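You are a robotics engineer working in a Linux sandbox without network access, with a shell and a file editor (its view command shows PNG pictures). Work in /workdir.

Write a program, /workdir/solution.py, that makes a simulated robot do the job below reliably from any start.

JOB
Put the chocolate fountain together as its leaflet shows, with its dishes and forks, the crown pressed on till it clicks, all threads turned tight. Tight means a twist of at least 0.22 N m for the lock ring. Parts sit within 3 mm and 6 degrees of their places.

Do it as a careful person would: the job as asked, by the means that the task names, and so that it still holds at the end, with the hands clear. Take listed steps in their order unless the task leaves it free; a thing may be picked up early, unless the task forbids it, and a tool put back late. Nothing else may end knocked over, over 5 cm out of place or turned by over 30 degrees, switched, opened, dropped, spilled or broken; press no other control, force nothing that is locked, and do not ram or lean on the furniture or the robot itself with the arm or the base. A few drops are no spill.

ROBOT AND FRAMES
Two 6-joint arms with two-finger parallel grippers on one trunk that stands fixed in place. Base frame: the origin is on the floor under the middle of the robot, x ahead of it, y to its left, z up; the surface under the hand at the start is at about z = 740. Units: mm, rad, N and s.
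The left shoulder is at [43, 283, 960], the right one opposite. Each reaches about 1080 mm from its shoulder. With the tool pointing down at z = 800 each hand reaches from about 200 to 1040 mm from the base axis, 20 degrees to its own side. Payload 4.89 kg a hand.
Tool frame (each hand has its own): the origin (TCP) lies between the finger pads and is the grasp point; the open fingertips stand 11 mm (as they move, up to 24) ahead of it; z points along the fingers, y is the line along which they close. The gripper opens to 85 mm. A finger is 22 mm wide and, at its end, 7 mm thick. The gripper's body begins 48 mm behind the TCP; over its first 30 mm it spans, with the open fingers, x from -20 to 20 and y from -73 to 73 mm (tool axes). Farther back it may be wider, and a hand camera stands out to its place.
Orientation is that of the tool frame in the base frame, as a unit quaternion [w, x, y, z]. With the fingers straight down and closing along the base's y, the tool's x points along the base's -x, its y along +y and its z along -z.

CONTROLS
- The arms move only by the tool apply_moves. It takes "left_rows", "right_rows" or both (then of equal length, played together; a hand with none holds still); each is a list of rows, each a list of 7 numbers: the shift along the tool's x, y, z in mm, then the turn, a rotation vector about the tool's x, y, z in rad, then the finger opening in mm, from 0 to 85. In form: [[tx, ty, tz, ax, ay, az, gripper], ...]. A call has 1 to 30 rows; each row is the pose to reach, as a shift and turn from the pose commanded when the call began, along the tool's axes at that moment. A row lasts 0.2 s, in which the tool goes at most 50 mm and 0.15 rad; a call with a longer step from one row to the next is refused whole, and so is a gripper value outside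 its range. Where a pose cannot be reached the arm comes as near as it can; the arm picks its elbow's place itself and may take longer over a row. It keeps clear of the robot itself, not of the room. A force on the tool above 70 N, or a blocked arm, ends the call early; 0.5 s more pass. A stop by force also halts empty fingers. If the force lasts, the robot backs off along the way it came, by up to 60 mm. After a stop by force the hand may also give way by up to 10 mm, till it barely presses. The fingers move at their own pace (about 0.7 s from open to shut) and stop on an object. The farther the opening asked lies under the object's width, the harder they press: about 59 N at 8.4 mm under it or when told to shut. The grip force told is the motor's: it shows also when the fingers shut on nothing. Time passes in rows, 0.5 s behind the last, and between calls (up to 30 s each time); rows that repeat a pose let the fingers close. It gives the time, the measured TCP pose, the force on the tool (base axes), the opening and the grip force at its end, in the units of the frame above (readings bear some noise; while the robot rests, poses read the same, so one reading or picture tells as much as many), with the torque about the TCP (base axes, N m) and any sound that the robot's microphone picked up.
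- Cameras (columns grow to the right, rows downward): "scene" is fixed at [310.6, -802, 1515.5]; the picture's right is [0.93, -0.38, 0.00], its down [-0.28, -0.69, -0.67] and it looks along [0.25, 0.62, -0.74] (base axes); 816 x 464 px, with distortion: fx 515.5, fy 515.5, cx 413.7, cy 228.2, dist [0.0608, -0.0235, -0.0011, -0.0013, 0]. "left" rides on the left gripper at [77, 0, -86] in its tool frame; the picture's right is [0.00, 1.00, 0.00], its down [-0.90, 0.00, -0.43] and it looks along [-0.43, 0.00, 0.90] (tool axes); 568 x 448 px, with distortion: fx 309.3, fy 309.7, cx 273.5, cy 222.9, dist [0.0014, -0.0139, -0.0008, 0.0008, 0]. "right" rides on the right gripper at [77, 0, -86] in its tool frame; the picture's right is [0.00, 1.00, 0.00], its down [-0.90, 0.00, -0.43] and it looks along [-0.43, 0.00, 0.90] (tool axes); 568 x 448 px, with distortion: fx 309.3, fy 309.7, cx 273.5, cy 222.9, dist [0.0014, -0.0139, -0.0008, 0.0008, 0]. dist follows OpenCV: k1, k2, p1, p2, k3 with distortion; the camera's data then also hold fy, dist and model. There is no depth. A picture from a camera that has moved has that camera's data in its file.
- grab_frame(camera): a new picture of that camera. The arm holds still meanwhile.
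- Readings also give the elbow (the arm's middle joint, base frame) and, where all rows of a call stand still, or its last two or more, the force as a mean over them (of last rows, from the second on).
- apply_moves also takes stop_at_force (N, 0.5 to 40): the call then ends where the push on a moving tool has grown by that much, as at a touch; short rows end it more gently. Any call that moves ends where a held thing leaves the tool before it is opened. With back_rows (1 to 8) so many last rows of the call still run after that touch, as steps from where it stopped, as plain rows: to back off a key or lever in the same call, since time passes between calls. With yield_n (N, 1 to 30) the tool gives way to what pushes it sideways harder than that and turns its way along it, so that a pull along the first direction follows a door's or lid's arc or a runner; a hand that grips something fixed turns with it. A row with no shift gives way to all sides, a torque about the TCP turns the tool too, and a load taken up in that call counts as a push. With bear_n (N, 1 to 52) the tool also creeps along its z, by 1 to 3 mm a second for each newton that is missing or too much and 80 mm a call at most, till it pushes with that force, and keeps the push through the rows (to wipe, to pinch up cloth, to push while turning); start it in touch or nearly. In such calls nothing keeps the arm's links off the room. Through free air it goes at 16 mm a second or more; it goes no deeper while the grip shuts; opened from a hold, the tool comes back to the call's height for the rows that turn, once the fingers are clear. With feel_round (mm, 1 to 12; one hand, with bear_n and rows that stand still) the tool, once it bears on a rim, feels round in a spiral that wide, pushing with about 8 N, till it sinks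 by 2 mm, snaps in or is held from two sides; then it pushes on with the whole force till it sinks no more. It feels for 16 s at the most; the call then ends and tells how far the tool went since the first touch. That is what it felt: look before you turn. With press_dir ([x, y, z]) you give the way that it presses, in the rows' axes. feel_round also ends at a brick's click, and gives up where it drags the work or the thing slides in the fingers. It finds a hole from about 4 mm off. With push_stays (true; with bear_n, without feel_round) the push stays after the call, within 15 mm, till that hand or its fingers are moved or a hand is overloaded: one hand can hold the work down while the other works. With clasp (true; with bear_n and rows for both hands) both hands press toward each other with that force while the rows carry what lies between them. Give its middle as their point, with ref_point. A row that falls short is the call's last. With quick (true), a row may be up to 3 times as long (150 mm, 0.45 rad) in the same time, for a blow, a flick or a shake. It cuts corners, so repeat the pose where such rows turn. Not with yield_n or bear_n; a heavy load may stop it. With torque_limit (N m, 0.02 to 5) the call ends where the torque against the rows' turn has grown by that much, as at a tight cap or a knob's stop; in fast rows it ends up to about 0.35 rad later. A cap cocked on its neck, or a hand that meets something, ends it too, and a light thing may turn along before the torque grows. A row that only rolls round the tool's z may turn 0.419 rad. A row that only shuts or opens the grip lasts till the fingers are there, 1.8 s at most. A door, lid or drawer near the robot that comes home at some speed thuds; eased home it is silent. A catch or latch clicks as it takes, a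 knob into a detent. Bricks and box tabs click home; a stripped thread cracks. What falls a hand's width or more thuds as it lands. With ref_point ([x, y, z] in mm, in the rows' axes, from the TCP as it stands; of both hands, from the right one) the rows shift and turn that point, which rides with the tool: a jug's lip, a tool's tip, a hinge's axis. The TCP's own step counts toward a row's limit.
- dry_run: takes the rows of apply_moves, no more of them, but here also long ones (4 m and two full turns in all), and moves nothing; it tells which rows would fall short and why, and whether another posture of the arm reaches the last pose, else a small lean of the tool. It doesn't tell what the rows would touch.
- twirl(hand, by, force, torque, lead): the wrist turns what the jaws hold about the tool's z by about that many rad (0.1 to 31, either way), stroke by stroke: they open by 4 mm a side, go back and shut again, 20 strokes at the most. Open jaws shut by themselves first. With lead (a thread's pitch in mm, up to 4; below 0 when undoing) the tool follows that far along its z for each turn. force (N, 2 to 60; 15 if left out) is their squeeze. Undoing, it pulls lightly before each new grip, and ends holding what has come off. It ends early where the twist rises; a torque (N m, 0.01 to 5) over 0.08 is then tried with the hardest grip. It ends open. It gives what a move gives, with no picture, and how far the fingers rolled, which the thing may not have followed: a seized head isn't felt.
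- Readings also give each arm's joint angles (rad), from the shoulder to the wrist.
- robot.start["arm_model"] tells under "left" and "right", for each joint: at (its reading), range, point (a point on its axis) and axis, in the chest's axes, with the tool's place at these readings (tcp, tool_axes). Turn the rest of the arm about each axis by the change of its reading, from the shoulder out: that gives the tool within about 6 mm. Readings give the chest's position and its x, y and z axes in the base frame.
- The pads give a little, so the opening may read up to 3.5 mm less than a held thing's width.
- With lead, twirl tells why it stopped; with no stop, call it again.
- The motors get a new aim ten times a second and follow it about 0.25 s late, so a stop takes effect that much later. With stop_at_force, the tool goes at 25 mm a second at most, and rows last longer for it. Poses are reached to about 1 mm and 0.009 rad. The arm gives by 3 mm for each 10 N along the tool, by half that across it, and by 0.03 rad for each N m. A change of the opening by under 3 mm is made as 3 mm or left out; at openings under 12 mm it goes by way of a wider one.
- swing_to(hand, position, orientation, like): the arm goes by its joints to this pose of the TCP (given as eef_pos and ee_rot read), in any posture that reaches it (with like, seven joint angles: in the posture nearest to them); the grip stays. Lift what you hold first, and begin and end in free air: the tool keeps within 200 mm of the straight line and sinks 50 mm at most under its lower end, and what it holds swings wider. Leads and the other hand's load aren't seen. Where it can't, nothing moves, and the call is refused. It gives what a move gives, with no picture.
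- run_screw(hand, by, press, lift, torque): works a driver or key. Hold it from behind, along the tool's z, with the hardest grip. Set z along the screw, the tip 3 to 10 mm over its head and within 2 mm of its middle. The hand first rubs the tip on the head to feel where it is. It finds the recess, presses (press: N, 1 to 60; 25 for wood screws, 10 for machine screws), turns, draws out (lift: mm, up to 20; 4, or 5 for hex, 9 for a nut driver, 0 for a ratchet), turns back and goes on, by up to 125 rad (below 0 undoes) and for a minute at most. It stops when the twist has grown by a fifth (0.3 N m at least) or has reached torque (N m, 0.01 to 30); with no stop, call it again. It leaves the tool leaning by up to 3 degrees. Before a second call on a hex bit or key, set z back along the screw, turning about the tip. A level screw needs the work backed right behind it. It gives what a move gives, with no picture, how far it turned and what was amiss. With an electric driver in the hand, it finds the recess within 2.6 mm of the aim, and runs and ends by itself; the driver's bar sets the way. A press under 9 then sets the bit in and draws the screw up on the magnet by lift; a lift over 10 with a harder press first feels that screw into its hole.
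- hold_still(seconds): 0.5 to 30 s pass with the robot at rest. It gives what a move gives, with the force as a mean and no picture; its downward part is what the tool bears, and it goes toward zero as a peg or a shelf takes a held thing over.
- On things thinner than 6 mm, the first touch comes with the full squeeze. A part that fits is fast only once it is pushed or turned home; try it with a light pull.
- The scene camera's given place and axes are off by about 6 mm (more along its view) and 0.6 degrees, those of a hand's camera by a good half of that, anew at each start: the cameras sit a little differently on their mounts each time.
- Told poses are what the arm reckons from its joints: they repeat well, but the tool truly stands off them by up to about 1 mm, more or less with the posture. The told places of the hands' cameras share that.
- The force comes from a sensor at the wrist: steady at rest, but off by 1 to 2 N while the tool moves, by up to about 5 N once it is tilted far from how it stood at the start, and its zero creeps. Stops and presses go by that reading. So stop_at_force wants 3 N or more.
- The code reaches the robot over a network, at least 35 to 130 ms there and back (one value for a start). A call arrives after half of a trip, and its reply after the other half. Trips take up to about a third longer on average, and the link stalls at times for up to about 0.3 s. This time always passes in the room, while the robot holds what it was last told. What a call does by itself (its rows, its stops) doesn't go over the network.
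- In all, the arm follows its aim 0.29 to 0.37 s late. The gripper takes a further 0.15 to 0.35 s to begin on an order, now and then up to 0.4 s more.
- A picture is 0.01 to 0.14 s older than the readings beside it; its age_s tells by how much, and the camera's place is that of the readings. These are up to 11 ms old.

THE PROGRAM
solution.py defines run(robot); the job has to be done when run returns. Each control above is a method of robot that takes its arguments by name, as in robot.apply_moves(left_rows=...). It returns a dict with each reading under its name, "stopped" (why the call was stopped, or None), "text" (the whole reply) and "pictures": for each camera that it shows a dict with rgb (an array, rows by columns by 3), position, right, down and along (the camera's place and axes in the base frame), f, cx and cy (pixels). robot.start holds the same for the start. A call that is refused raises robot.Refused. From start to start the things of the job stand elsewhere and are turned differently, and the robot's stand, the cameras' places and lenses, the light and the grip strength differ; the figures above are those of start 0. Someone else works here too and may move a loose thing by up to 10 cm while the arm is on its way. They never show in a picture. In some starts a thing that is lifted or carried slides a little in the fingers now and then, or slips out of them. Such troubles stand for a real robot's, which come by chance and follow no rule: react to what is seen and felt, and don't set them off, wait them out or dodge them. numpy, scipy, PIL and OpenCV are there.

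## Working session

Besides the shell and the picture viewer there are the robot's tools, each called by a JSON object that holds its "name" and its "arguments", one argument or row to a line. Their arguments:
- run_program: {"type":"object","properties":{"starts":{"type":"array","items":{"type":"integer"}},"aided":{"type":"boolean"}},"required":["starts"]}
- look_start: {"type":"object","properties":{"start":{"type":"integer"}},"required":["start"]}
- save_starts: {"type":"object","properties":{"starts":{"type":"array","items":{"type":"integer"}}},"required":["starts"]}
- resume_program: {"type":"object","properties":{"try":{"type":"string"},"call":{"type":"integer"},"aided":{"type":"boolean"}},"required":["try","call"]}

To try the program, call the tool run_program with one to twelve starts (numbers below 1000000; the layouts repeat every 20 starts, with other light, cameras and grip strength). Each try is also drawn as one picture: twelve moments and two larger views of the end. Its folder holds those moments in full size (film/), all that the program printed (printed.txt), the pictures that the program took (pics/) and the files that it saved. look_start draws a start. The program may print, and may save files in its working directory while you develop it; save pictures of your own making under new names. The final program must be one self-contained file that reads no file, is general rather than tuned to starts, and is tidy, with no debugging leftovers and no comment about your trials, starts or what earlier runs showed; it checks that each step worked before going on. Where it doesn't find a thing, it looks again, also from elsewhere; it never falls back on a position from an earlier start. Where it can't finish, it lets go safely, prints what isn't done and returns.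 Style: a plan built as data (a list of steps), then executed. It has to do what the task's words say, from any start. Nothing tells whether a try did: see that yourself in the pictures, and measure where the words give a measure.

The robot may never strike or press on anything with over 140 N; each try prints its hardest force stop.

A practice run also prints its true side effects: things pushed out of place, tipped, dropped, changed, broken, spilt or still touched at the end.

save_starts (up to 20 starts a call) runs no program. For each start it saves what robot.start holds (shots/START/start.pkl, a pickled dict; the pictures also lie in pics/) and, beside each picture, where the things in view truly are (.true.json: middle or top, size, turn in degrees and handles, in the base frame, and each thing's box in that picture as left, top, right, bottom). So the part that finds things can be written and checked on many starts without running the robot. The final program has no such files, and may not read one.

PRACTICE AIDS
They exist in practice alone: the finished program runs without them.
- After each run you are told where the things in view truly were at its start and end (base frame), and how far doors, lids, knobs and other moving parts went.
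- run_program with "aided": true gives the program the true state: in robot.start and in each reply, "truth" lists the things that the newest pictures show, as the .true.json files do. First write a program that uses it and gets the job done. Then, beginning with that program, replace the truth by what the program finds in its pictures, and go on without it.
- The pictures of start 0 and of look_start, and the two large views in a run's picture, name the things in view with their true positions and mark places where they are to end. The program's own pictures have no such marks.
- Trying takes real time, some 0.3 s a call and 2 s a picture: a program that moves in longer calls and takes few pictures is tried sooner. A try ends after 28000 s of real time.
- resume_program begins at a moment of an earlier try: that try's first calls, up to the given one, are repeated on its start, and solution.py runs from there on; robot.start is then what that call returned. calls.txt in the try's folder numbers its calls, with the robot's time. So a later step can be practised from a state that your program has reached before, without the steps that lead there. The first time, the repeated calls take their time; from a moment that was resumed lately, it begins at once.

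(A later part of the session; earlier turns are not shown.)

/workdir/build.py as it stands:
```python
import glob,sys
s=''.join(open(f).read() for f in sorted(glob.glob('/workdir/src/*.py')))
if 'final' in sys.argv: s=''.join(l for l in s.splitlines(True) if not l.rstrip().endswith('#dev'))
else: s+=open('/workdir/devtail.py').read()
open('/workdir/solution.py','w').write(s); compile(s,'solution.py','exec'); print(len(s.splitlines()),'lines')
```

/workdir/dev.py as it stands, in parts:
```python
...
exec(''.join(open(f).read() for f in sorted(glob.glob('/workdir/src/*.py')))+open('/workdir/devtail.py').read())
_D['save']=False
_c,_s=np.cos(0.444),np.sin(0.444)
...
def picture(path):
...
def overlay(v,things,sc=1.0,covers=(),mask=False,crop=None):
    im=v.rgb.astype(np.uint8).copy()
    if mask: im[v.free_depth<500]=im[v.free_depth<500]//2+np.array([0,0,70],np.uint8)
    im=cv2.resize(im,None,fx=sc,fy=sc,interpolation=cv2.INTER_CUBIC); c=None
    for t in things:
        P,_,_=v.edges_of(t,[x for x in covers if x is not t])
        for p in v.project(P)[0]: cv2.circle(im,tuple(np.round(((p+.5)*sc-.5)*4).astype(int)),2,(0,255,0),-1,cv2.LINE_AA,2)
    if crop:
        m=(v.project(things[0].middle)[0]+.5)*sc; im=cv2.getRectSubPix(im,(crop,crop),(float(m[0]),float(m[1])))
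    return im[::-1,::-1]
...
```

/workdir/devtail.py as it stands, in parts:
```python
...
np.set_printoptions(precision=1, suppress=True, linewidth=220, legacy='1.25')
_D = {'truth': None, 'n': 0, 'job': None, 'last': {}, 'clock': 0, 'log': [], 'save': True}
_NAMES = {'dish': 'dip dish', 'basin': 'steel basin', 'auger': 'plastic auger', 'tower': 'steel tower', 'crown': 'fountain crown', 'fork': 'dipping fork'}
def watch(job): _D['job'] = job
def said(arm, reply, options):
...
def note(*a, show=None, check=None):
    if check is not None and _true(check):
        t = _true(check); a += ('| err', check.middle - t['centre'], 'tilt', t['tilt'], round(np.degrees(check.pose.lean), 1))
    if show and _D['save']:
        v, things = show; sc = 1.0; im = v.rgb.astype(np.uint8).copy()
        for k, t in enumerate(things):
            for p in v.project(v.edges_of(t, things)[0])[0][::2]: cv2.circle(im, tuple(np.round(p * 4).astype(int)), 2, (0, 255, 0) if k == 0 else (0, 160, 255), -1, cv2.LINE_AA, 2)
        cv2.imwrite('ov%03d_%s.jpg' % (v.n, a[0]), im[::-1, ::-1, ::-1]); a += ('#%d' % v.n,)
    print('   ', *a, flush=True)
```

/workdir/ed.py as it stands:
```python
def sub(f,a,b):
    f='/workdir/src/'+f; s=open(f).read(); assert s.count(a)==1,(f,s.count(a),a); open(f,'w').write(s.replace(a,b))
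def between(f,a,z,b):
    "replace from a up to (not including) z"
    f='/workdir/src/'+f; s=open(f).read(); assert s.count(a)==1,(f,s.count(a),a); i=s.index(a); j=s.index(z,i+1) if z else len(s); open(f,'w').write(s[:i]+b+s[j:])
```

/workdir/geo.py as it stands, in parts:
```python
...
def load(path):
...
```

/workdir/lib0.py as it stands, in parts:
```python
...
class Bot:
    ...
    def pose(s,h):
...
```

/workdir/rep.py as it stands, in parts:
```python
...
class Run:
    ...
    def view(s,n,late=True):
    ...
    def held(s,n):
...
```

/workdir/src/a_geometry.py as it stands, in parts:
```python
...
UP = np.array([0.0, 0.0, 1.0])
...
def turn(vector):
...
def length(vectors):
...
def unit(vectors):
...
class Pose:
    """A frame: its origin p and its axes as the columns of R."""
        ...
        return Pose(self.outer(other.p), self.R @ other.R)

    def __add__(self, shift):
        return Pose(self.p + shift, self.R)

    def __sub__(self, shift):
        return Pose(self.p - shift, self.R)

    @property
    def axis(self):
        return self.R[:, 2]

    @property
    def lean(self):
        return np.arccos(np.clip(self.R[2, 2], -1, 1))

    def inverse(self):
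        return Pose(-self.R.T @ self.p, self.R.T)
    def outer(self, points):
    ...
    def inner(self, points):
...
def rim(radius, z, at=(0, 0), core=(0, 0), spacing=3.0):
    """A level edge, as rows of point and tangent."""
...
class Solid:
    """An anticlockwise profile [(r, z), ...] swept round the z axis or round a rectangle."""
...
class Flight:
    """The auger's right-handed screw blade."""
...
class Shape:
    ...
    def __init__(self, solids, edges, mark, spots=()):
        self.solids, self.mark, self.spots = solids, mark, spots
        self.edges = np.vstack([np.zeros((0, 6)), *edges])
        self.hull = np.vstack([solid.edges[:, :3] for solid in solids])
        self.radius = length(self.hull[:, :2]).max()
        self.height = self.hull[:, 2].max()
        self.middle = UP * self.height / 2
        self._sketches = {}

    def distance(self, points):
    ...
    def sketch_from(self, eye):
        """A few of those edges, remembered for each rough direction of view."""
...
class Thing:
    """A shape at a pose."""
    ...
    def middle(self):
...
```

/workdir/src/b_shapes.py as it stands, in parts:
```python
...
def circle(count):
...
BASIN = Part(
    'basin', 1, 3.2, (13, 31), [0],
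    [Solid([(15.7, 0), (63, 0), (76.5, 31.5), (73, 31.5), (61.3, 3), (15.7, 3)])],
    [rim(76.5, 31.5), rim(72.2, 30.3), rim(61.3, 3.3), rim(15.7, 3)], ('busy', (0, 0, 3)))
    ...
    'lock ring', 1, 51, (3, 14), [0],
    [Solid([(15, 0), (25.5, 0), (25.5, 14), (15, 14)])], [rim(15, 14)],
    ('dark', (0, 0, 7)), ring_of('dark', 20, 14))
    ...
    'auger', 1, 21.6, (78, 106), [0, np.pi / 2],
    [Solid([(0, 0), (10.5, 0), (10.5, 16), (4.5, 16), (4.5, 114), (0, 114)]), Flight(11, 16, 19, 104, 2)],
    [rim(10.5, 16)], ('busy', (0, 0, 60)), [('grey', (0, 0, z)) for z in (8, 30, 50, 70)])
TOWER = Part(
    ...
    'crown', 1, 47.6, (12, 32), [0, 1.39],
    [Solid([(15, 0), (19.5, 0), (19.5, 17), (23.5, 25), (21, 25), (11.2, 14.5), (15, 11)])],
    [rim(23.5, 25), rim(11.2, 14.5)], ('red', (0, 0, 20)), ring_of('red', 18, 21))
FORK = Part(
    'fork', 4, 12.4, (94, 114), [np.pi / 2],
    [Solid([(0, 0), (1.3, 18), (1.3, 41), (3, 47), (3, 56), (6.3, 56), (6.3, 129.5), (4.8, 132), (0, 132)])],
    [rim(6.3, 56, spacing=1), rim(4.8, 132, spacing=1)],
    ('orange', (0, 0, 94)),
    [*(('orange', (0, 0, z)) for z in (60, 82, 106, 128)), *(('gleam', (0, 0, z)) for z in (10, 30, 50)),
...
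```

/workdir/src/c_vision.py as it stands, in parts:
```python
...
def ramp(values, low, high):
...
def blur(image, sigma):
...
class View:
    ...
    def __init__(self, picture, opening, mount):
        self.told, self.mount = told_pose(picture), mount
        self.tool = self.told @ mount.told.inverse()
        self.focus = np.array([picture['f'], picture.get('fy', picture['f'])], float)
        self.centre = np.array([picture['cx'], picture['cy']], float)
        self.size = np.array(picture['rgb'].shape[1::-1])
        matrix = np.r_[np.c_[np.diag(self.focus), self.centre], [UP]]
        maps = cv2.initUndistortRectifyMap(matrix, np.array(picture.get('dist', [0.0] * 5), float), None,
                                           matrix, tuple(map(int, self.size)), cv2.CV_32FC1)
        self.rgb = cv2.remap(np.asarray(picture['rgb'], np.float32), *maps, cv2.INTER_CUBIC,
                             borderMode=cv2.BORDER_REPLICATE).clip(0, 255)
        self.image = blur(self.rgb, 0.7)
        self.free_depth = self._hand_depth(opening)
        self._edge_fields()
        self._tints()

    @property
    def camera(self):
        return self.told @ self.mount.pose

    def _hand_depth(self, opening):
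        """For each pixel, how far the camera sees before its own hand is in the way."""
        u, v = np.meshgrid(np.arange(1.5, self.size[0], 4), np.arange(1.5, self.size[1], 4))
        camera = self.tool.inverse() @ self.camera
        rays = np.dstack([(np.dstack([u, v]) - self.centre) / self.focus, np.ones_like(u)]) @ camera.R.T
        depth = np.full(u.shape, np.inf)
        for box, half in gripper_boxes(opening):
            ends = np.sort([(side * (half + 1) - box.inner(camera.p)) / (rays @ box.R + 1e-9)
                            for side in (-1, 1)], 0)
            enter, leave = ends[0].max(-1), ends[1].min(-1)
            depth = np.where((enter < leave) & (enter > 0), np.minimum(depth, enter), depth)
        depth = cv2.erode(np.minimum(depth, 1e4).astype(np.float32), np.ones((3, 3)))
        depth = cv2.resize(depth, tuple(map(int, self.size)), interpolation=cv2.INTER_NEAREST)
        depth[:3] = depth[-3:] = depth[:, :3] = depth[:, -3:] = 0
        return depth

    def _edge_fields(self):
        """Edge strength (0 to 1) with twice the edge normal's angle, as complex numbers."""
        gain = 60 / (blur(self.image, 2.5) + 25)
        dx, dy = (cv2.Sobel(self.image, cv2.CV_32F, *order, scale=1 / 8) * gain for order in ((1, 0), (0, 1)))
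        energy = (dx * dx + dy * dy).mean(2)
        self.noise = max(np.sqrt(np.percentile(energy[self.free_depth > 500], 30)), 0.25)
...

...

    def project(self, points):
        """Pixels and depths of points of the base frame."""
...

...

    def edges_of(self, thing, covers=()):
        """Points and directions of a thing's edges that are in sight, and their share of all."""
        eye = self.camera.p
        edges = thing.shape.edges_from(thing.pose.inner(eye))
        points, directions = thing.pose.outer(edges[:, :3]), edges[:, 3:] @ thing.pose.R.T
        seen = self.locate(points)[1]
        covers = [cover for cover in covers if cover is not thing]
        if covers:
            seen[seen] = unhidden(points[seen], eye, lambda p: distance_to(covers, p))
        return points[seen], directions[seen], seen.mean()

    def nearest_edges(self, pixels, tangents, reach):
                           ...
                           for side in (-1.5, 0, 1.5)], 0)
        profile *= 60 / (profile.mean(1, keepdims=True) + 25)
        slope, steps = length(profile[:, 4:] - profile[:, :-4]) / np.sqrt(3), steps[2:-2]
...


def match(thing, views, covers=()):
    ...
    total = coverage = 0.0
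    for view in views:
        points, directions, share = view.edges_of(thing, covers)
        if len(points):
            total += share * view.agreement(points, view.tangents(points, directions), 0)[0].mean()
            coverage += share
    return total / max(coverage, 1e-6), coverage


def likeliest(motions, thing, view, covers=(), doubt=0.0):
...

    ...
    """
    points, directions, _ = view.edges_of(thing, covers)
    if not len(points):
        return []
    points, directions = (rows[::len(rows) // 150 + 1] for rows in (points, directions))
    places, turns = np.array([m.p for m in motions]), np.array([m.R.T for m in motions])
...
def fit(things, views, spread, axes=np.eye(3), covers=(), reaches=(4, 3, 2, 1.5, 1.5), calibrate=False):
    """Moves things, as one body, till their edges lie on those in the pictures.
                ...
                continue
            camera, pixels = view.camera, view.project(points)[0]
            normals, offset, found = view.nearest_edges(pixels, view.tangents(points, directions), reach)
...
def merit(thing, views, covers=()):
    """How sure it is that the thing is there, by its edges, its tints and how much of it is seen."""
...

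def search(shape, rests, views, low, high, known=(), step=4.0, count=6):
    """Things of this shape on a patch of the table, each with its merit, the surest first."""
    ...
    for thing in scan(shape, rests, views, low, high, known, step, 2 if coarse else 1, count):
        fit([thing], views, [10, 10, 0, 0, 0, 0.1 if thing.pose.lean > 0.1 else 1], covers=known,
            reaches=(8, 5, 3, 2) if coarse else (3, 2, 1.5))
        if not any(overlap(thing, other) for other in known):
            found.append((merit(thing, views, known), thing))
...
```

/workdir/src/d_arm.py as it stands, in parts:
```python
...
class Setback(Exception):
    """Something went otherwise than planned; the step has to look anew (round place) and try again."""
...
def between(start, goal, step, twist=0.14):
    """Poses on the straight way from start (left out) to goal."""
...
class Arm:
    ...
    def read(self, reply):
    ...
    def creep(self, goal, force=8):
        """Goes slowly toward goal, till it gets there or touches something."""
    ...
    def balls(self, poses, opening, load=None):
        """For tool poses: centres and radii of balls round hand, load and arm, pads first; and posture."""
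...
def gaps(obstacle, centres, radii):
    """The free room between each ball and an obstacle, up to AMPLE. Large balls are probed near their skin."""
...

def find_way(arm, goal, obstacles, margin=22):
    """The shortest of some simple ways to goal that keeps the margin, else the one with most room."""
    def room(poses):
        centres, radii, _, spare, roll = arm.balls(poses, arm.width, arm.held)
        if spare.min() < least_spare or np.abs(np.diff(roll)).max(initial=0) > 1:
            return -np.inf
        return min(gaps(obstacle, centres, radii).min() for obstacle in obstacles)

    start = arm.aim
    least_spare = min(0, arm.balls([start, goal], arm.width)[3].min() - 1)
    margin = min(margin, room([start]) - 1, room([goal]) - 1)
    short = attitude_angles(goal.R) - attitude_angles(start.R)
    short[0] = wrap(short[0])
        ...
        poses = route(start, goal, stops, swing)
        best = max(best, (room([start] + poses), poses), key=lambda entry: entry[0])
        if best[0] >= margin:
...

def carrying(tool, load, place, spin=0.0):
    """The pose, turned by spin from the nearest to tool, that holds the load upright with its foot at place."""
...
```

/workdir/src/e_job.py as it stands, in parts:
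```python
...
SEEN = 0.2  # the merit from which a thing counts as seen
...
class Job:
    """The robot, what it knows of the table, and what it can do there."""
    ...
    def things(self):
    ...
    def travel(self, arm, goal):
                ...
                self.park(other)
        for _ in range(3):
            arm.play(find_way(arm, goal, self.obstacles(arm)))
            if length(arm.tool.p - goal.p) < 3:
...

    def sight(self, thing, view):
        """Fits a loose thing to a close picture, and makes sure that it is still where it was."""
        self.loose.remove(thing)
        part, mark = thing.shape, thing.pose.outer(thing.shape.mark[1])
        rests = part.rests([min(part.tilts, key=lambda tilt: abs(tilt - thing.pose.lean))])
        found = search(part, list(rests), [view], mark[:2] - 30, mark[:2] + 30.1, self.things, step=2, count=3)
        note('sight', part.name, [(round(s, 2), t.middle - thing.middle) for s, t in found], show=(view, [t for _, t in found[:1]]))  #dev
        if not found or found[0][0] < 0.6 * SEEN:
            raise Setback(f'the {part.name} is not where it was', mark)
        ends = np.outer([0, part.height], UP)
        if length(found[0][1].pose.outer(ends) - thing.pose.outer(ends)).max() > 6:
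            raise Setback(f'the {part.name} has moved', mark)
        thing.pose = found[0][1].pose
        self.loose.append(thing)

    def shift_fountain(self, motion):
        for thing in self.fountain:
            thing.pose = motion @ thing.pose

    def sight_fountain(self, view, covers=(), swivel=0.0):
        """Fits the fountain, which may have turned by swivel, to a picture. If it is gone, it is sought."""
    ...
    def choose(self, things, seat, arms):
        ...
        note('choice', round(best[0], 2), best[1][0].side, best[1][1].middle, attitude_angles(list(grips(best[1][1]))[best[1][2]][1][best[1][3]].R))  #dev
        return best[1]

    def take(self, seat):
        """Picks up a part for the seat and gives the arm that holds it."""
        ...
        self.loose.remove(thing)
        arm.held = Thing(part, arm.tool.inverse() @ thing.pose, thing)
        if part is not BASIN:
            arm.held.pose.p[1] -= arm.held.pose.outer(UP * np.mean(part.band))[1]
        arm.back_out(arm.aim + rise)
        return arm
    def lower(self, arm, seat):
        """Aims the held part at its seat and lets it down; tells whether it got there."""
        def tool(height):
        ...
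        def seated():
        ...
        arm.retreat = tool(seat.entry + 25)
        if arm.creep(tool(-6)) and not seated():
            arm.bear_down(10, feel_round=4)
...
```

```bash
cd /workdir && python3 - <<'E'
from ed import *
sub('b_shapes.py',"[Solid([(15, 0), (25.5, 0), (25.5, 14), (15, 14)])], [rim(15, 14)],","[Solid([(16.3, 0), (25.7, 0.5), (25.5, 13.4), (15.2, 13.4), (15, 1.3)])], [rim(15.2, 13.4)],")
sub('b_shapes.py',"""[Solid([(0, 0), (10.5, 0), (10.5, 16), (4.5, 16), (4.5, 114), (0, 114)]), Flight(11, 16, 19, 104, 2)],
    [rim(10.5, 16)]""","""[Solid([(0, 0), (10.7, 0), (10.7, 15.3), (4, 15.3), (4, 114), (0, 114)]), Flight(11, 16, 19, 105, 2)],
    [rim(10.7, 15.3)]""")
sub('b_shapes.py',"""[Solid([(15, 0), (19.5, 0), (19.5, 17), (23.5, 25), (21, 25), (11.2, 14.5), (15, 11)])],
    [rim(23.5, 25), rim(11.2, 14.5)]""","""[Solid([(15, 0), (19.5, 0), (19.5, 18.6), (23.7, 24.8), (21.1, 24.8), (11.8, 15), (11.8, 10), (15, 10)])],
    [rim(23.7, 24.8), rim(11.8, 15)]""")
sub('c_vision.py',"""    if not len(points):
        return []
""","""    if not len(points):
        return [Pose()]
""")
between('d_arm.py','def find_way(','    short = attitude_angles','''def find_way(arm, goal, obstacles, margin=22):
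    """The shortest of some simple ways to goal that keeps the margin, else the one with most room."""
    def room(poses):
        centres, radii, _, spare, roll = arm.balls(poses, arm.width, arm.held)
        if spare.min() < least_spare or np.abs(np.diff(roll)).max(initial=0) > 1:
            return np.full(len(obstacles), -np.inf)
        return np.array([gaps(obstacle, centres, radii).min() for obstacle in obstacles])

    start = arm.aim
    least_spare = min(0, arm.balls([start, goal], arm.width)[3].min() - 1)
    wanted = np.minimum(margin, np.minimum(room([start]), room([goal])) - 1.5)
''')
between('d_arm.py','        best = max(best, (room([start]','    return best[1]','''        free = room([start] + poses)
        best = max(best, (free[free < wanted].min(initial=margin), poses), key=lambda entry: entry[0])
        if best[0] >= margin:
            break
    note('way', round(best[0], 1), len(best[1] or [])) if best[0] < 20 else None  #dev
    if best[0] < 4:
        raise Setback('there is no free way for the arm')
''')
sub('d_arm.py','def carrying(','''def clamped(part, pose):
    """The pose in the tool frame into which the pads push a part as they shut on it."""
    if part is BASIN:
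        return pose
    spot = UP * np.mean(part.band)
    R = turn(np.cross(pose.axis, unit(pose.axis * [1, 0, 1]))) @ pose.R
    return Pose(pose.outer(spot) * [1, 0, 1] - R @ spot, R)


def carrying(''')
sub('e_job.py','''        arm.held = Thing(part, arm.tool.inverse() @ thing.pose, thing)
        if part is not BASIN:
            arm.held.pose.p[1] -= arm.held.pose.outer(UP * np.mean(part.band))[1]
''','''        arm.held = Thing(part, clamped(part, arm.tool.inverse() @ thing.pose), thing)
''')
between('e_job.py','    def sight(self','    def shift_fountain','''    def sight(self, thing, view):
        """Fits a loose thing to a close picture, and makes sure that it is still where it was."""
        self.loose.remove(thing)
        part, mark = thing.shape, thing.pose.outer(thing.shape.mark[1])
        guesses = [Thing(part, thing.pose @ Pose(R=turn(UP * spin))) for spin in circle(1 if part.round else 8)]
        for guess in guesses:
            settle(guess, [view], self.things, (5, 4, 3, 2, 1.5, 1.5))
        score, best = max(((merit(guess, [view], self.things), guess) for guess in guesses), key=lambda e: e[0])
        rests = part.rests([min(part.tilts, key=lambda tilt: abs(tilt - thing.pose.lean))])
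        rivals = search(part, list(rests), [view], mark[:2] - 30, mark[:2] + 30.1, self.things, step=2, count=3)
        note('sight', part.name, round(score, 2), best.middle - thing.middle, [(round(s, 2), t.middle - thing.middle) for s, t in rivals[:1]], show=(view, [best]), check=best)  #dev
        if rivals and rivals[0][0] > score + 0.04:
            score, best = rivals[0]
        ends = np.outer([0, part.height], UP)
        if score < 0.6 * SEEN or length(best.pose.outer(ends) - thing.pose.outer(ends)).max() > 7:
            raise Setback(f'the {part.name} is not where it was', mark)
        thing.pose = best.pose
        self.loose.append(thing)

''')
sub('c_vision.py','def search(','''def settle(thing, views, covers, reaches):
    """Fits a thing that rests on the table."""
    fit([thing], views, [10, 10, 0, 0, 0, 0.1 if 0.1 < thing.pose.lean < 3 else 1], covers=covers, reaches=reaches)


def search(''')
sub('c_vision.py','''        fit([thing], views, [10, 10, 0, 0, 0, 0.1 if thing.pose.lean > 0.1 else 1], covers=known,
            reaches=(8, 5, 3, 2) if coarse else (3, 2, 1.5))
''','''        settle(thing, views, known, (8, 5, 3, 2) if coarse else (3, 2, 1.5))
''')
sub('e_job.py',"if arm.creep(tool(-6)) and not seated():","if arm.creep(tool(-6)) and not seated() and seat.part is not FORK:")
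sub('e_job.py','''        for _ in range(3):
            if self.lower(arm, seat):''','''        for _ in range(2):
            if self.lower(arm, seat):''')
s=open('devtail.py').read()
s=s.replace("def watch(job): _D['job'] = job","""_print = print
def print(*a, **k):
    if _D['save']:
        with open('notes.txt', 'a') as f: _print(*a, file=f)
    if not _D['save'] or not str(a[0]).startswith(('   ', 'done')): _print(*a, **k)
def watch(job): _D['job'] = job""")
open('devtail.py','w').write(s)
E
python3 build.py; cat > tmp/t21.py <<'E'
# replay of sight() on recorded pictures
from rep import *
class R0: start=pickle.load(open('/workdir/shots/0/start.pkl','rb'))
job=Job(R0)
for r in sys.argv[1:]:
    R=Run(r)
    for n in range(19,len(R.log)+1):
        if R.held(n) and not R.held(n-1):
            T=R.things(n-2); job.base=None; job.fitted={}; job.leaflets=[]; job.loose=T
            t=min([t for t in T if t.shape is R.held(n).shape],key=lambda t:length(t.middle-R.log[n-2]['tool'][0]))
            for k in (n-2,n-1):
                try: job.sight(t,R.view(k))
                except Setback as e: print(e); job.loose.append(t)
E
cd tmp; time ../py t21.py start205 start210 | cut -c1-170
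```

```text
1650 lines
    sight dish 0.44 [ 0.9 -0.2 -0. ] [(0.43, array([ 0.9, -0.2,  0. ]))] | err [-0.1  0.1  0.5] tilt 0 0.0
    sight dish 0.37 [-0.2  0.1 -0. ] [(0.37, array([-0.2,  0.1,  0. ]))] | err [-0.3  0.2  0.5] tilt 0 0.0
    sight dish 0.44 [ 1.2 -0.2 -0. ] [(0.45, array([ 1.2, -0.2,  0. ]))] | err [0.1 0.2 0.5] tilt 0 0.0
    sight dish 0.4 [ 0.3  0.5 -0. ] [(0.41, array([0.3, 0.5, 0. ]))] | err [0.4 0.7 0.5] tilt 0 0.0
    sight basin 0.34 [0.1 0.9 0. ] [(0.33, array([0.1, 0.9, 0. ]))] | err [ 0.3  1.4 -0.3] tilt 0 0.0
    sight basin 0.27 [-0.1 -0.7  0. ] [(0.26, array([-0.1, -0.5,  0. ]))] | err [ 0.2  0.8 -0.3] tilt 0 0.0
    sight lock ring 0.36 [ 1.   1.9 -0. ] [(0.37, array([0.9, 1.9, 0. ]))] | err [-0.5  0.9 -0.3] tilt 0 0.0
    sight lock ring 0.31 [ 0.  -0.2 -0. ] [(0.33, array([ 0. , -0.1,  0. ]))] | err [-0.5  0.7 -0.3] tilt 0 0.0
    sight auger 0.25 [ 1. -0.  0.] [(0.24, array([0.4, 0.1, 0. ]))] | err [ 0.   0.2 -0. ] tilt 0 0.0
    sight auger 0.27 [-0.7 -0.  -0. ] [(0.27, array([-0.4, -0.1,  0. ]))] | err [-0.7  0.2 -0. ] tilt 0 0.0
    sight tower 0.26 [-0.2 -0.2 -0. ] [(0.25, array([-0.2, -0.2,  0. ]))] | err [-0.2 -0.1 -0.2] tilt 0 0.0
    sight tower 0.28 [0.6 0.1 0. ] [(0.27, array([0.6, 0.1, 0. ]))] | err [ 0.4 -0.  -0.2] tilt 0 0.0
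    sight large tier 0.29 [ 0.4  0.2 -0. ] [(0.3, array([0.4, 0.2, 0. ]))] | err [-0.5  0.6 -0. ] tilt 0 0.0
    sight large tier 0.36 [-0.  -0.1 -0. ] [(0.36, array([-0. , -0.1, -0. ]))] | err [-0.5  0.5 -0. ] tilt 0 0.0
    sight medium tier 0.36 [ 0.7  0.7 -0. ] [(0.36, array([ 0.7,  0.7, -0. ]))] | err [-0.3  0.1 -0. ] tilt 0 0.0
    sight medium tier 0.34 [-0.2 -0.5 -0. ] [(0.34, array([-0.2, -0.5,  0. ]))] | err [-0.4 -0.3 -0. ] tilt 0 0.0
    sight small tier 0.3 [-0.2  0.9 -0. ] [(0.31, array([-0.2,  0.9, -0. ]))] | err [-1.  1. -0.] tilt 0 0.0
    sight small tier 0.26 [ 0.2 -0.  -0. ] [(0.25, array([ 0.2,  0. , -0. ]))] | err [-0.7  1.  -0. ] tilt 0 0.0
    sight crown 0.38 [0.7 1.  0. ] [(0.37, array([ 0.7,  0.9, -0. ]))] | err [0.2 0.1 0.4] tilt 0 0.0
    sight crown 0.38 [0.1 0.1 0. ] [(0.3, array([ 0.1,  0.1, -0. ]))] | err [0.3 0.2 0.4] tilt 0 0.0
    sight fork 0.39 [ 0.1 -0.7 -0. ] [(0.39, array([ 0.1, -0.7,  0. ]))] | err [-0.8 -0.5  0.3] tilt 90 90.0
    sight fork 0.39 [ 0.2  0.1 -0. ] [(0.39, array([0.2, 0.1, 0. ]))] | err [-0.6 -0.4  0.3] tilt 90 90.0
    sight fork 0.38 [-0.2  0.1 -0. ] [(0.38, array([-0.2,  0.1,  0. ]))] | err [-1.   0.2  0.3] tilt 90 90.0
    sight fork 0.36 [ 0.  -0.1 -0. ] [(0.36, array([ 0. , -0.1,  0. ]))] | err [-0.9  0.1  0.3] tilt 90 90.0
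    sight fork 0.38 [ 0.3  0.1 -0. ] [(0.27, array([ 1.5,  0.4, -0. ]))] | err [-1.1 -0.1  0.3] tilt 90 90.0
    sight fork 0.35 [ 0.2  0.1 -0. ] [(0.25, array([  5.1, -55.5,  -0. ]))] | err [-0.8 -0.   0.3] tilt 90 90.0
    sight fork 0.38 [ 0.4 -0.5 -0. ] [(0.38, array([ 0.4, -0.5, -0. ]))] | err [-0.5 -0.4  0.3] tilt 90 90.0
    sight fork 0.32 [0.2 0.4 0. ] [(0.34, array([ 0.2,  0.3, -0. ]))] | err [-0.3  0.   0.3] tilt 90 90.0
    sight dish 0.49 [-0.3  0.5 -0. ] [(0.49, array([-0.3,  0.5, -0. ]))] | err [-0.7  1.4  0.5] tilt 0 0.0
    sight dish 0.44 [ 0.2 -0.  -0. ] [(0.44, array([ 0.3,  0. , -0. ]))] | err [-0.4  1.4  0.5] tilt 0 0.0
    sight dish 0.2 [ 0.2 -0.8  0. ] [(0.46, array([-2.2, -2.2,  0. ]))] | err [1.7 1.1 0.5] tilt 0 0.0
    sight dish 0.38 [-0.1  0.1 -0. ] [(0.37, array([-0.1,  0.1, -0. ]))] | err [-0.8 -0.2  0.5] tilt 0 0.0
    sight basin 0.34 [-0.5 -1.1  0. ] [(0.34, array([-0.6, -1.1,  0. ]))] | err [-0.3  0.6 -0.3] tilt 0 0.0
    sight basin 0.25 [0.1 0.1 0. ] [(0.25, array([0.1, 0.1, 0. ]))] | err [-0.1  0.7 -0.2] tilt 0 0.0
    sight lock ring 0.43 [-0.1  0.2  0. ] [(0.43, array([-0.1,  0.2,  0. ]))] | err [ 0.1  0.8 -0.3] tilt 0 0.0
    sight lock ring 0.39 [ 0.   0.4 -0. ] [(0.39, array([ 0. ,  0.4, -0. ]))] | err [ 0.1  1.2 -0.3] tilt 0 0.0
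    sight auger 0.28 [-0.7 -0.2 -0. ] [(0.27, array([-0.3, -0.1,  0. ]))] | err [-0.8  0.6 -0. ] tilt 0 0.0
    sight auger 0.28 [ 0.3 -0.   0. ] [(0.27, array([0.2, 0. , 0. ]))] | err [-0.6  0.6 -0. ] tilt 0 0.0
    sight tower 0.29 [-1.4 -0.7 -0. ] [(0.29, array([-1.5, -0.7,  0. ]))] | err [-0.3  0.7 -0.2] tilt 0 0.0
    sight tower 0.29 [0.2 0.4 0. ] [(0.3, array([0.2, 0.4, 0. ]))] | err [-0.1  1.1 -0.2] tilt 0 0.0
    sight large tier 0.3 [-0.6  0.4 -0. ] [(0.31, array([-0.6,  0.4, -0. ]))] | err [ 0.   1.9 -0. ] tilt 0 0.0
    sight large tier 0.25 [ 0.1  0.3 -0. ] [(0.25, array([0.1, 0.3, 0. ]))] | err [ 0.1  2.1 -0. ] tilt 0 0.0
    sight medium tier 0.33 [ 0. -0. -0.] [(0.34, array([ 0., -0.,  0.]))] | err [ 0.3  0.4 -0. ] tilt 0 0.0
    sight medium tier 0.35 [-0.1  0.5 -0. ] [(0.35, array([-0.1,  0.5,  0. ]))] | err [ 0.1  1.  -0. ] tilt 0 0.0
    sight small tier 0.31 [-0.6  0.7 -0. ] [(0.31, array([-0.6,  0.8, -0. ]))] | err [-0.8  0.5  0. ] tilt 0 0.0
    sight small tier 0.28 [ 0.3  0.1 -0. ] [(0.28, array([ 0.2,  0.1, -0. ]))] | err [-0.5  0.6  0. ] tilt 0 0.0
    sight crown 0.43 [-0.6  0.8  0. ] [(0.4, array([-0.6,  0.8,  0. ]))] | err [-0.3  1.1  0.4] tilt 0 0.0
    sight crown 0.41 [0.4 0.3 0. ] [(0.41, array([0.3, 0.3, 0. ]))] | err [0.1 1.4 0.4] tilt 0 0.0
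    sight fork 0.4 [-0.1 -0.1 -0. ] [(0.4, array([-0.1, -0.1,  0. ]))] | err [-0.4  0.6  0.3] tilt 90 90.0
    sight fork 0.38 [ 0.1  0.3 -0. ] [(0.38, array([0. , 0.3, 0. ]))] | err [-0.4  0.8  0.3] tilt 90 90.0
    sight fork 0.4 [-0.2 -0.4 -0. ] [(0.4, array([-0.2, -0.4,  0. ]))] | err [-0.1 -0.   0.3] tilt 90 90.0
    sight fork 0.39 [ 0.1  0.3 -0. ] [(0.39, array([0.1, 0.3, 0. ]))] | err [0.  0.3 0.3] tilt 90 90.0
    sight fork 0.39 [-0.5 -0.2 -0. ] [(0.28, array([ 0.8, -0.3,  0. ]))] | err [0.2 0.2 0.3] tilt 90 90.0
    sight fork 0.39 [-0.1 -0.  -0. ] [(0.26, array([ 0.8, -0. ,  0. ]))] | err [0.2 0.2 0.3] tilt 90 90.0
    sight fork 0.42 [ 0.4 -0.5 -0. ] [(0.42, array([ 0.4, -0.5,  0. ]))] | err [0.2 0.2 0.3] tilt 90 90.0
    sight fork 0.37 [ 0.1  0.4 -0. ] [(0.37, array([0.1, 0.4, 0. ]))] | err [0.3 0.7 0.3] tilt 90 90.0
    sight fork 0.37 [ 0.2 -0.2 -0. ] [(0.36, array([ 0.2, -0.2,  0. ]))] | err [ 0.1 -0.   0.3] tilt 90 90.0
    sight fork 0.3 [ 0.5  0.1 -0. ] [(0.3, array([0.5, 0.1, 0. ]))] | err [0.6 0.1 0.3] tilt 90 90.0
real	0m17.468s
user	0m17.501s
sys	0m0.269s
```

```bash
cd /workdir && python3 - <<'E'
from ed import *
sub('c_vision.py','else (3, 2, 1.5))','else (3, 3, 2, 1.5))')
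E
python3 build.py
```

```text
1650 lines
```

{"name": "run_program", "arguments": {
  "starts": [213,214,215,216,217,218,219,227,221,222,223,224],
  "aided": true
}}

```text
start 213: the simulator could not run this start; take another

start 214: the simulator could not run this start; take another

start 215: the simulator could not run this start; take another

start 216: the simulator could not run this start; take another

start 217: the simulator could not run this start; take another

start 218: the program ran to its end; ended at 807 s after 291 calls; force stops 0; side effects: none; picture: runs/016_start218/film.png
truly, at the start (base frame, mm): fountain base middle [618.0, 16.0, 794.0], turned -99.0 degrees; dip dish middle [536.0, -346.0, 757.0], turned 126.0 degrees; dip dish middle [555.0, -457.0, 757.0], turned 18.0 degrees; steel basin middle [539.0, 257.0, 756.0], turned 2.0 degrees; plastic auger middle [729.0, 222.0, 797.0], turned -59.0 degrees; steel tower middle [747.0, 308.0, 806.0], turned -165.0 degrees; large tier middle [857.0, 300.0, 757.0], turned 86.0 degrees; medium tier middle [744.0, -227.0, 756.0], turned -91.0 degrees; small tier middle [826.0, -347.0, 755.0], turned -60.0 degrees; dipping fork middle [473.0, -205.0, 746.0], turned 178.0 degrees; dipping fork middle [538.0, -209.0, 746.0], turned 161.0 degrees; dipping fork middle [606.0, -241.0, 746.0], turned -180.0 degrees; dipping fork middle [656.0, -248.0, 746.0], turned 171.0 degrees; lock ring middle [349.0, -156.0, 747.0], turned -158.0 degrees; fountain crown middle [720.0, -492.0, 752.0], turned 17.0 degrees; short red candle middle [596.0, 416.0, 771.0], turned -90.0 degrees
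truly, at the end (base frame, mm): fountain base middle [617.0, 16.0, 794.0], turned -99.0 degrees; dip dish middle [537.0, -55.0, 773.0], turned 157.0 degrees; dip dish middle [564.0, 108.0, 773.0], turned -12.0 degrees; steel basin middle [618.0, 16.0, 818.0], turned 3.0 degrees; plastic auger middle [618.0, 16.0, 891.0], turned -59.0 degrees; steel tower middle [617.0, 16.0, 885.0], turned -165.0 degrees; large tier middle [617.0, 16.0, 858.0], turned 86.0 degrees; medium tier middle [616.0, 16.0, 889.0], turned -45.0 degrees; small tier middle [617.0, 16.0, 918.0], turned -45.0 degrees; dipping fork middle [669.0, 103.0, 834.0], turned -34.0 degrees; dipping fork middle [711.0, 96.0, 834.0], turned 114.0 degrees; dipping fork middle [681.0, -90.0, 834.0], turned 14.0 degrees; dipping fork middle [640.0, -83.0, 834.0], turned 19.0 degrees; fountain crown middle [617.0, 16.0, 953.0], turned 16.0 degrees; candle cup middle [528.0, 511.0, 753.0], turned 0.0 degrees; candle cup middle [528.0, 575.0, 753.0], turned 0.0 degrees

start 219: the simulator could not run this start; take another

start 227: the simulator could not run this start; take another

start 221: the simulator could not run this start; take another

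start 222: the simulator could not run this start; take another

start 223: the simulator could not run this start; take another

start 224: the simulator could not run this start; take another
```

```bash
cd /workdir; df -h . /tmp | cat; free -m; du -sh runs; ls runs | tail -15; ls runs/016_start213 2>/dev/null | head; ps aux --sort=-rss | head -5 | cut -c1-200
```

```text
Filesystem      Size  Used Avail Use% Mounted on
/dev/vda        252G  2.4G   79G   3% /
/dev/vda        252G  2.4G   79G   3% /
               total        used        free      shared  buff/cache   available
Mem:            3984         319        3718          13         141        3665
Swap:              0           0           0
917M	runs
015_start210
015_start211
015_start212
016_start213
016_start214
016_start215
016_start216
016_start217
016_start218
016_start219
016_start221
016_start222
016_start223
016_start224
016_start227
log.pkl
notes.txt
pics
printed.txt
solution.py
USER       PID %CPU %MEM    VSZ   RSS TTY      STAT START   TIME COMMAND
root         1  0.3  0.3  65648 13448 ?        S<Ll 13:05   0:53 /process_api --firecracker-init --addr 0.0.0.0:2024 --max-ws-buffer-size 32768 --block-local-connections --log-vsock-port 5002 --contro
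agent     2436  0.0  0.1   7112  4240 ?        R    17:21   0:00 ps aux --sort=-rss
agent     2438  0.0  0.0   7696  3392 ?        S    17:21   0:00 cut -c1-200
```

```bash
cd /workdir && for d in runs/016*; do echo "== $d $(ls $d/pics | grep -c png) $(stat -c %y $d/notes.txt | cut -c12-19)"; tail -n 2 $d/printed.txt | cut -c1-200; tail -n 1 $d/notes.txt | cut -c1-150; done; grep -n -E "^  [a-z]|review|TRUTH|left the tool|inspect|way " runs/016_start218/notes.txt | cut -c1-200; stat -c %y runs/016_start218/pics/* | cut -c12-19 | sed -n '1~12p'
```

```text
== runs/016_start213 19 17:01:48
    leaflet 0.1 [829.1 310.5 740. ] False
== runs/016_start214 18 16:46:59
    leaflet 0.07 [1104.6 -481.1  740. ] False
== runs/016_start215 19 16:46:36
    calibrated (0.6062185679403534, 5.055306828840017) [455.8  19.5 740. ] [-2.4 -0.1 -4.7]
== runs/016_start216 19 17:01:38
    leaflet 0.09 [996.2  38.3 740. ] False
== runs/016_start217 19 16:46:59
    calibrated (0.6210592072685238, 4.949884220530736) [456.5  11.3 740. ] [3.3 2.2 3.2]
== runs/016_start218 95 17:18:58
done: hands clear
== runs/016_start219 19 16:46:47
    leaflet 0.04 [1048.8  672.3  740. ] False
== runs/016_start221 19 16:47:07
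    calibrated (0.591995130624725, 5.838502886185344) [613.1 -15.8 740. ] [-0.8 -1.2  0.1]
== runs/016_start222 19 17:01:48
    leaflet 0.09 [1066.4 -477.9  740. ] False
== runs/016_start223 19 16:46:59
    leaflet 0.07 [921.6 242.1 740. ] False
== runs/016_start224 19 17:02:28
    leaflet 0.05 [1070.5  777.7  740. ] False
== runs/016_start227 19 16:47:08
    leaflet 0.09 [1140.8 -512.8  740. ] False
36:    inspect auger [728.  222.2 797. ]
38:    inspect auger [629.6 449.4 797. ]
39:    inspect auger [782.1 522.6 797. ]
41:    inspect auger [727.7 222.3 797. ]
00:00:00
00:00:00
00:00:00
00:00:00
00:00:00
00:00:00
00:00:00
00:00:00
00:00:00
00:00:00
00:00:00
00:00:00
00:00:00
00:00:00
00:00:00
00:00:00
```

```bash
cd /workdir && python3 - <<'E'
from ed import *
between('c_vision.py','        self.rgb = cv2.remap(','    @property\n    def camera','''        rgb = cv2.remap(np.asarray(picture['rgb'], np.float32), *maps, cv2.INTER_CUBIC,
                        borderMode=cv2.BORDER_REPLICATE).clip(0, 255)
        self.rgb = rgb.astype(np.uint8) if _D['keep'] or _D['n'] > 15 else None  #dev
        image = blur(rgb, 0.7)
        self.image = (image * 64).astype(np.int16)
        self.free_depth = self._hand_depth(opening)
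        self.noise, self.fields = self._edge_fields(image)
        self.tints = self._tints(image)

''')
sub('c_vision.py','''        depth = cv2.erode(np.minimum(depth, 1e4).astype(np.float32), np.ones((3, 3)))''','''        depth = cv2.erode(np.minimum(depth, 1e4).astype(np.int16), np.ones((3, 3)))''')
between('c_vision.py','    def _edge_fields(self','    def project(self','''    def _edge_fields(self, image):
        """The grain, and at three blurs each pixel's edge strength (up to 127) along twice its normal's angle."""
        gain = 60 / (blur(image, 2.5) + 25)
        dx, dy = (cv2.Sobel(image, cv2.CV_32F, *order, scale=1 / 8) * gain for order in ((1, 0), (0, 1)))
        energy = (dx * dx + dy * dy).mean(2)
        noise = max(np.sqrt(np.percentile(energy[self.free_depth > 500], 30)), 0.25)
        scale = cv2.dilate(energy, np.ones((3, 3))) + 0.1 * blur(energy, 3) + (2 * noise + 0.9) ** 2
        doubled = np.dstack([(dx * dx - dy * dy).mean(2), 2 * (dx * dy).mean(2)]) / scale[..., None]
        return noise, [np.round(blur(doubled, sigma) * 127).astype(np.int8).reshape(2, -1, order='F')
                       for sigma in (0.5, 1.2, 3.0)] if 0 else [
            np.round(blur(doubled, sigma) * 127).astype(np.int8).reshape(-1, 2).T.copy() for sigma in (0.5, 1.2, 3.0)]

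    def _tints(self, image):
        """For each tint, how far (up to 255) each pixel has it."""
        red, green, blue = np.moveaxis(np.log(image + 8), -1, 0)
        grey = (np.abs(red - green) < 0.2) & (np.abs(green - blue) < 0.25) & (self.free_depth > 500)
        grey &= green > np.percentile(green, 20)
        warm, yellow, light = (a - (np.median(a[grey]) if grey.any() else 0)
                               for a in (red - green, green - blue, green))
        colour, ridge = np.hypot(warm, yellow), cv2.morphologyEx(light, cv2.MORPH_TOPHAT, np.ones((13, 13)))
        return {name: (tint * 255).astype(np.uint8) for name, tint in {
            'red': ramp(warm, 0.3, 0.55) * ramp(yellow - 0.45 * warm, 0.12, -0.02),
            'orange': ramp(warm, 0.25, 0.45) * ramp(yellow, 0.15, 0.3),
            'dark': ramp(light, -0.35, -0.65) * ramp(warm, 0.45, 0.25),
            'white': ramp(cv2.dilate(light, np.ones((5, 5))), 0.0, 0.25) * ramp(colour, 0.3, 0.2),
            'gleam': cv2.dilate(ramp(ridge, 0.08, 0.2), np.ones((3, 3))),
            'grey': ramp(colour, 0.4, 0.25),
            'busy': np.hypot(*self.fields[1]).reshape(light.shape) > 38,
        }.items()}

''')
sub('c_vision.py','''        return noise, [np.round(blur(doubled, sigma) * 127).astype(np.int8).reshape(2, -1, order='F')
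                       for sigma in (0.5, 1.2, 3.0)] if 0 else [
            np.round(blur(doubled, sigma) * 127).astype(np.int8).reshape(-1, 2).T.copy() for sigma in (0.5, 1.2, 3.0)]
''','''        fields = [np.round(127 * blur(doubled, sigma)).astype(np.int8) for sigma in (0.5, 1.2, 3.0)]
        return noise, [field.reshape(-1, 2).T.copy() for field in fields]
''')
between('c_vision.py','    def project(self','    def edges_of(self','''    def _rays(self, points):
        """For points of the base frame: their pixels' columns and rows, and their depths."""
        camera = self.camera
        x, y, z = camera.R.T @ points.reshape(-1, 3).T - (camera.p @ camera.R)[:, None]
        z = np.maximum(z, 1.0)
        return [row.reshape(points.shape[:-1]) for row in
                (x / z * self.focus[0] + self.centre[0], y / z * self.focus[1] + self.centre[1], z)]

    def project(self, points):
        return np.stack(self._rays(points)[:2], -1)

    def locate(self, points):
        """Flat pixel indices of points, and which of them the camera can see."""
        u, v, depth = self._rays(points)
        width, height = self.size
        index = (v + 0.5).clip(0, height - 1).astype(int) * width + (u + 0.5).clip(0, width - 1).astype(int)
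        return index, (depth > 20) & (depth < self.free_depth.take(index))

    def tangents(self, points, directions):
        return unit(self.project(points + directions * 0.1) - self.project(points))

    def agreement(self, points, tangents, level):
        """How well the picture shows an edge along each tangent (-1 to 1), and where it can tell."""
        index, seen = self.locate(points)
        u, v = np.moveaxis(tangents, -1, 0)
        first, second = (field.take(index) for field in self.fields[level])
        return (first * ((v * v - u * u) / 127) - second * (2 * u * v / 127)) * seen, seen

''')
sub('c_vision.py','''        profile *= 60 / (profile.mean(1, keepdims=True) + 25)''','''        profile *= 60 / (profile.mean(1, keepdims=True) + 25 * 64)''')
sub('c_vision.py','view.camera, view.project(points)[0]','view.camera, view.project(points)')
sub('c_vision.py','''        seen = self.locate(points)[1]
        covers = [cover for cover in covers if cover is not thing]
''','''        seen = self.locate(points)[1]
        sight = thing.middle + np.outer(np.linspace(0, 1, 30), eye - thing.middle)
        covers = [cover for cover in covers if cover is not thing
                  and length(sight - cover.middle).min() < cover.shape.reach + thing.shape.reach]
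''')
sub('c_vision.py','''        eye = self.camera.p
        edges = thing''','''        eye = self.camera.p
        if not self.locate(thing.pose.outer(thing.shape.hull[::9]))[1].any():
            return np.zeros((0, 3)), np.zeros((0, 3)), 0.0
        edges = thing''')
sub('a_geometry.py','''        self._sketches = {}
''','''        self.reach = length(self.hull - self.middle).max()
        self._sketches = {}
''')
sub('c_vision.py','''            for view in views:
                edges = shape.sketch_from(pose.inner(view.camera.p))
                points = pose.outer(edges[:, :3])
                if view.locate(points)[1].mean() > 0.1:
                    tangents''','''            for view in views:
                if view.locate(pose.outer(shape.hull[::len(shape.hull) // 20]))[1].mean() > 0.1:
                    edges = shape.sketch_from(pose.inner(view.camera.p))
                    points = pose.outer(edges[:, :3])
                    tangents''')
s=open('devtail.py').read().replace("'save': True}","'save': True, 'keep': False}").replace("v.project(v.edges_of(t, things)[0])[0][::2]","v.project(v.edges_of(t, things)[0])[::3]")
open('devtail.py','w').write(s)
s=open('dev.py').read().replace("_D['save']=False","_D['save']=False; _D['keep']=True").replace("v.project(P)[0]","v.project(P)").replace("v.project(things[0].middle)[0]","v.project(things[0].middle[None])[0]")
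open('dev.py','w').write(s)
E
python3 build.py; cd tmp; sed -i 's/dev.note=lambda \*a,\*\*k:None/dev.note=lambda *a,**k:a[0]=="found" and print(a[1:3],end=" ")/' t22.py; ../py t22.py | cut -c1-350
```

```text
1665 lines
imported 121.264 1.260027024
views 243.512 3.117810336
base 244.8 6.760471552
leaf 246.336 14.343482561
('lock ring', 0.49) ('dish', 0.43) ('basin', 0.43) ('crown', 0.41) ('dish', 0.41) ('medium tier', 0.4) ('fork', 0.39) ('fork', 0.39) ('small tier', 0.38) ('large tier', 0.35) ('fork', 0.34) ('tower', 0.31) ('fork', 0.29) ('auger', 0.21) parts 246.592 59.330617209 14
clutter 258.624 59.6145694
Mon Dec 28 17:25:10 2026    p.out

         20152018 function calls in 57.768 seconds

   Ordered by: internal time
   List reduced from 231 to 14 due to restriction <14>

   ncalls  tottime  percall  cumtime  percall filename:lineno(function)
   316578    7.103    0.000    9.055    0.000 <string>:171(distance)
   291838    6.996    0.000    9.456    0.000 <string>:515(_rays)
       12    5.635    0.470   39.045    3.254 <string>:658(scan)
     7725    4.405    0.001   18.420    0.002 <string>:255(unhidden)
   201610    2.996    0.000   13.981    0.000 <string>:526(locate)
   695371    2.888    0.000    2.888    0.000 {method 'reduce' of 'numpy.ufunc' objects}
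   284284    2.401    0.000    2.401    0.000 {method 'take' of 'numpy.ndarray' objects}
   564975    1.961    0.000    2.069    0.000 <string>:74(outer)
      428    1.727    0.004    4.690    0.011 <string>:641(tint_share)
    41337    1.526    0.000    9.028    0.000 <string>:536(agreement)
  1109429    1.284    0.000    1.284    0.000 {method 'astype' of 'numpy.ndarray' objects}
     2518    0.972    0.000    2.276    0.001 <string>:558(nearest_edges)
```

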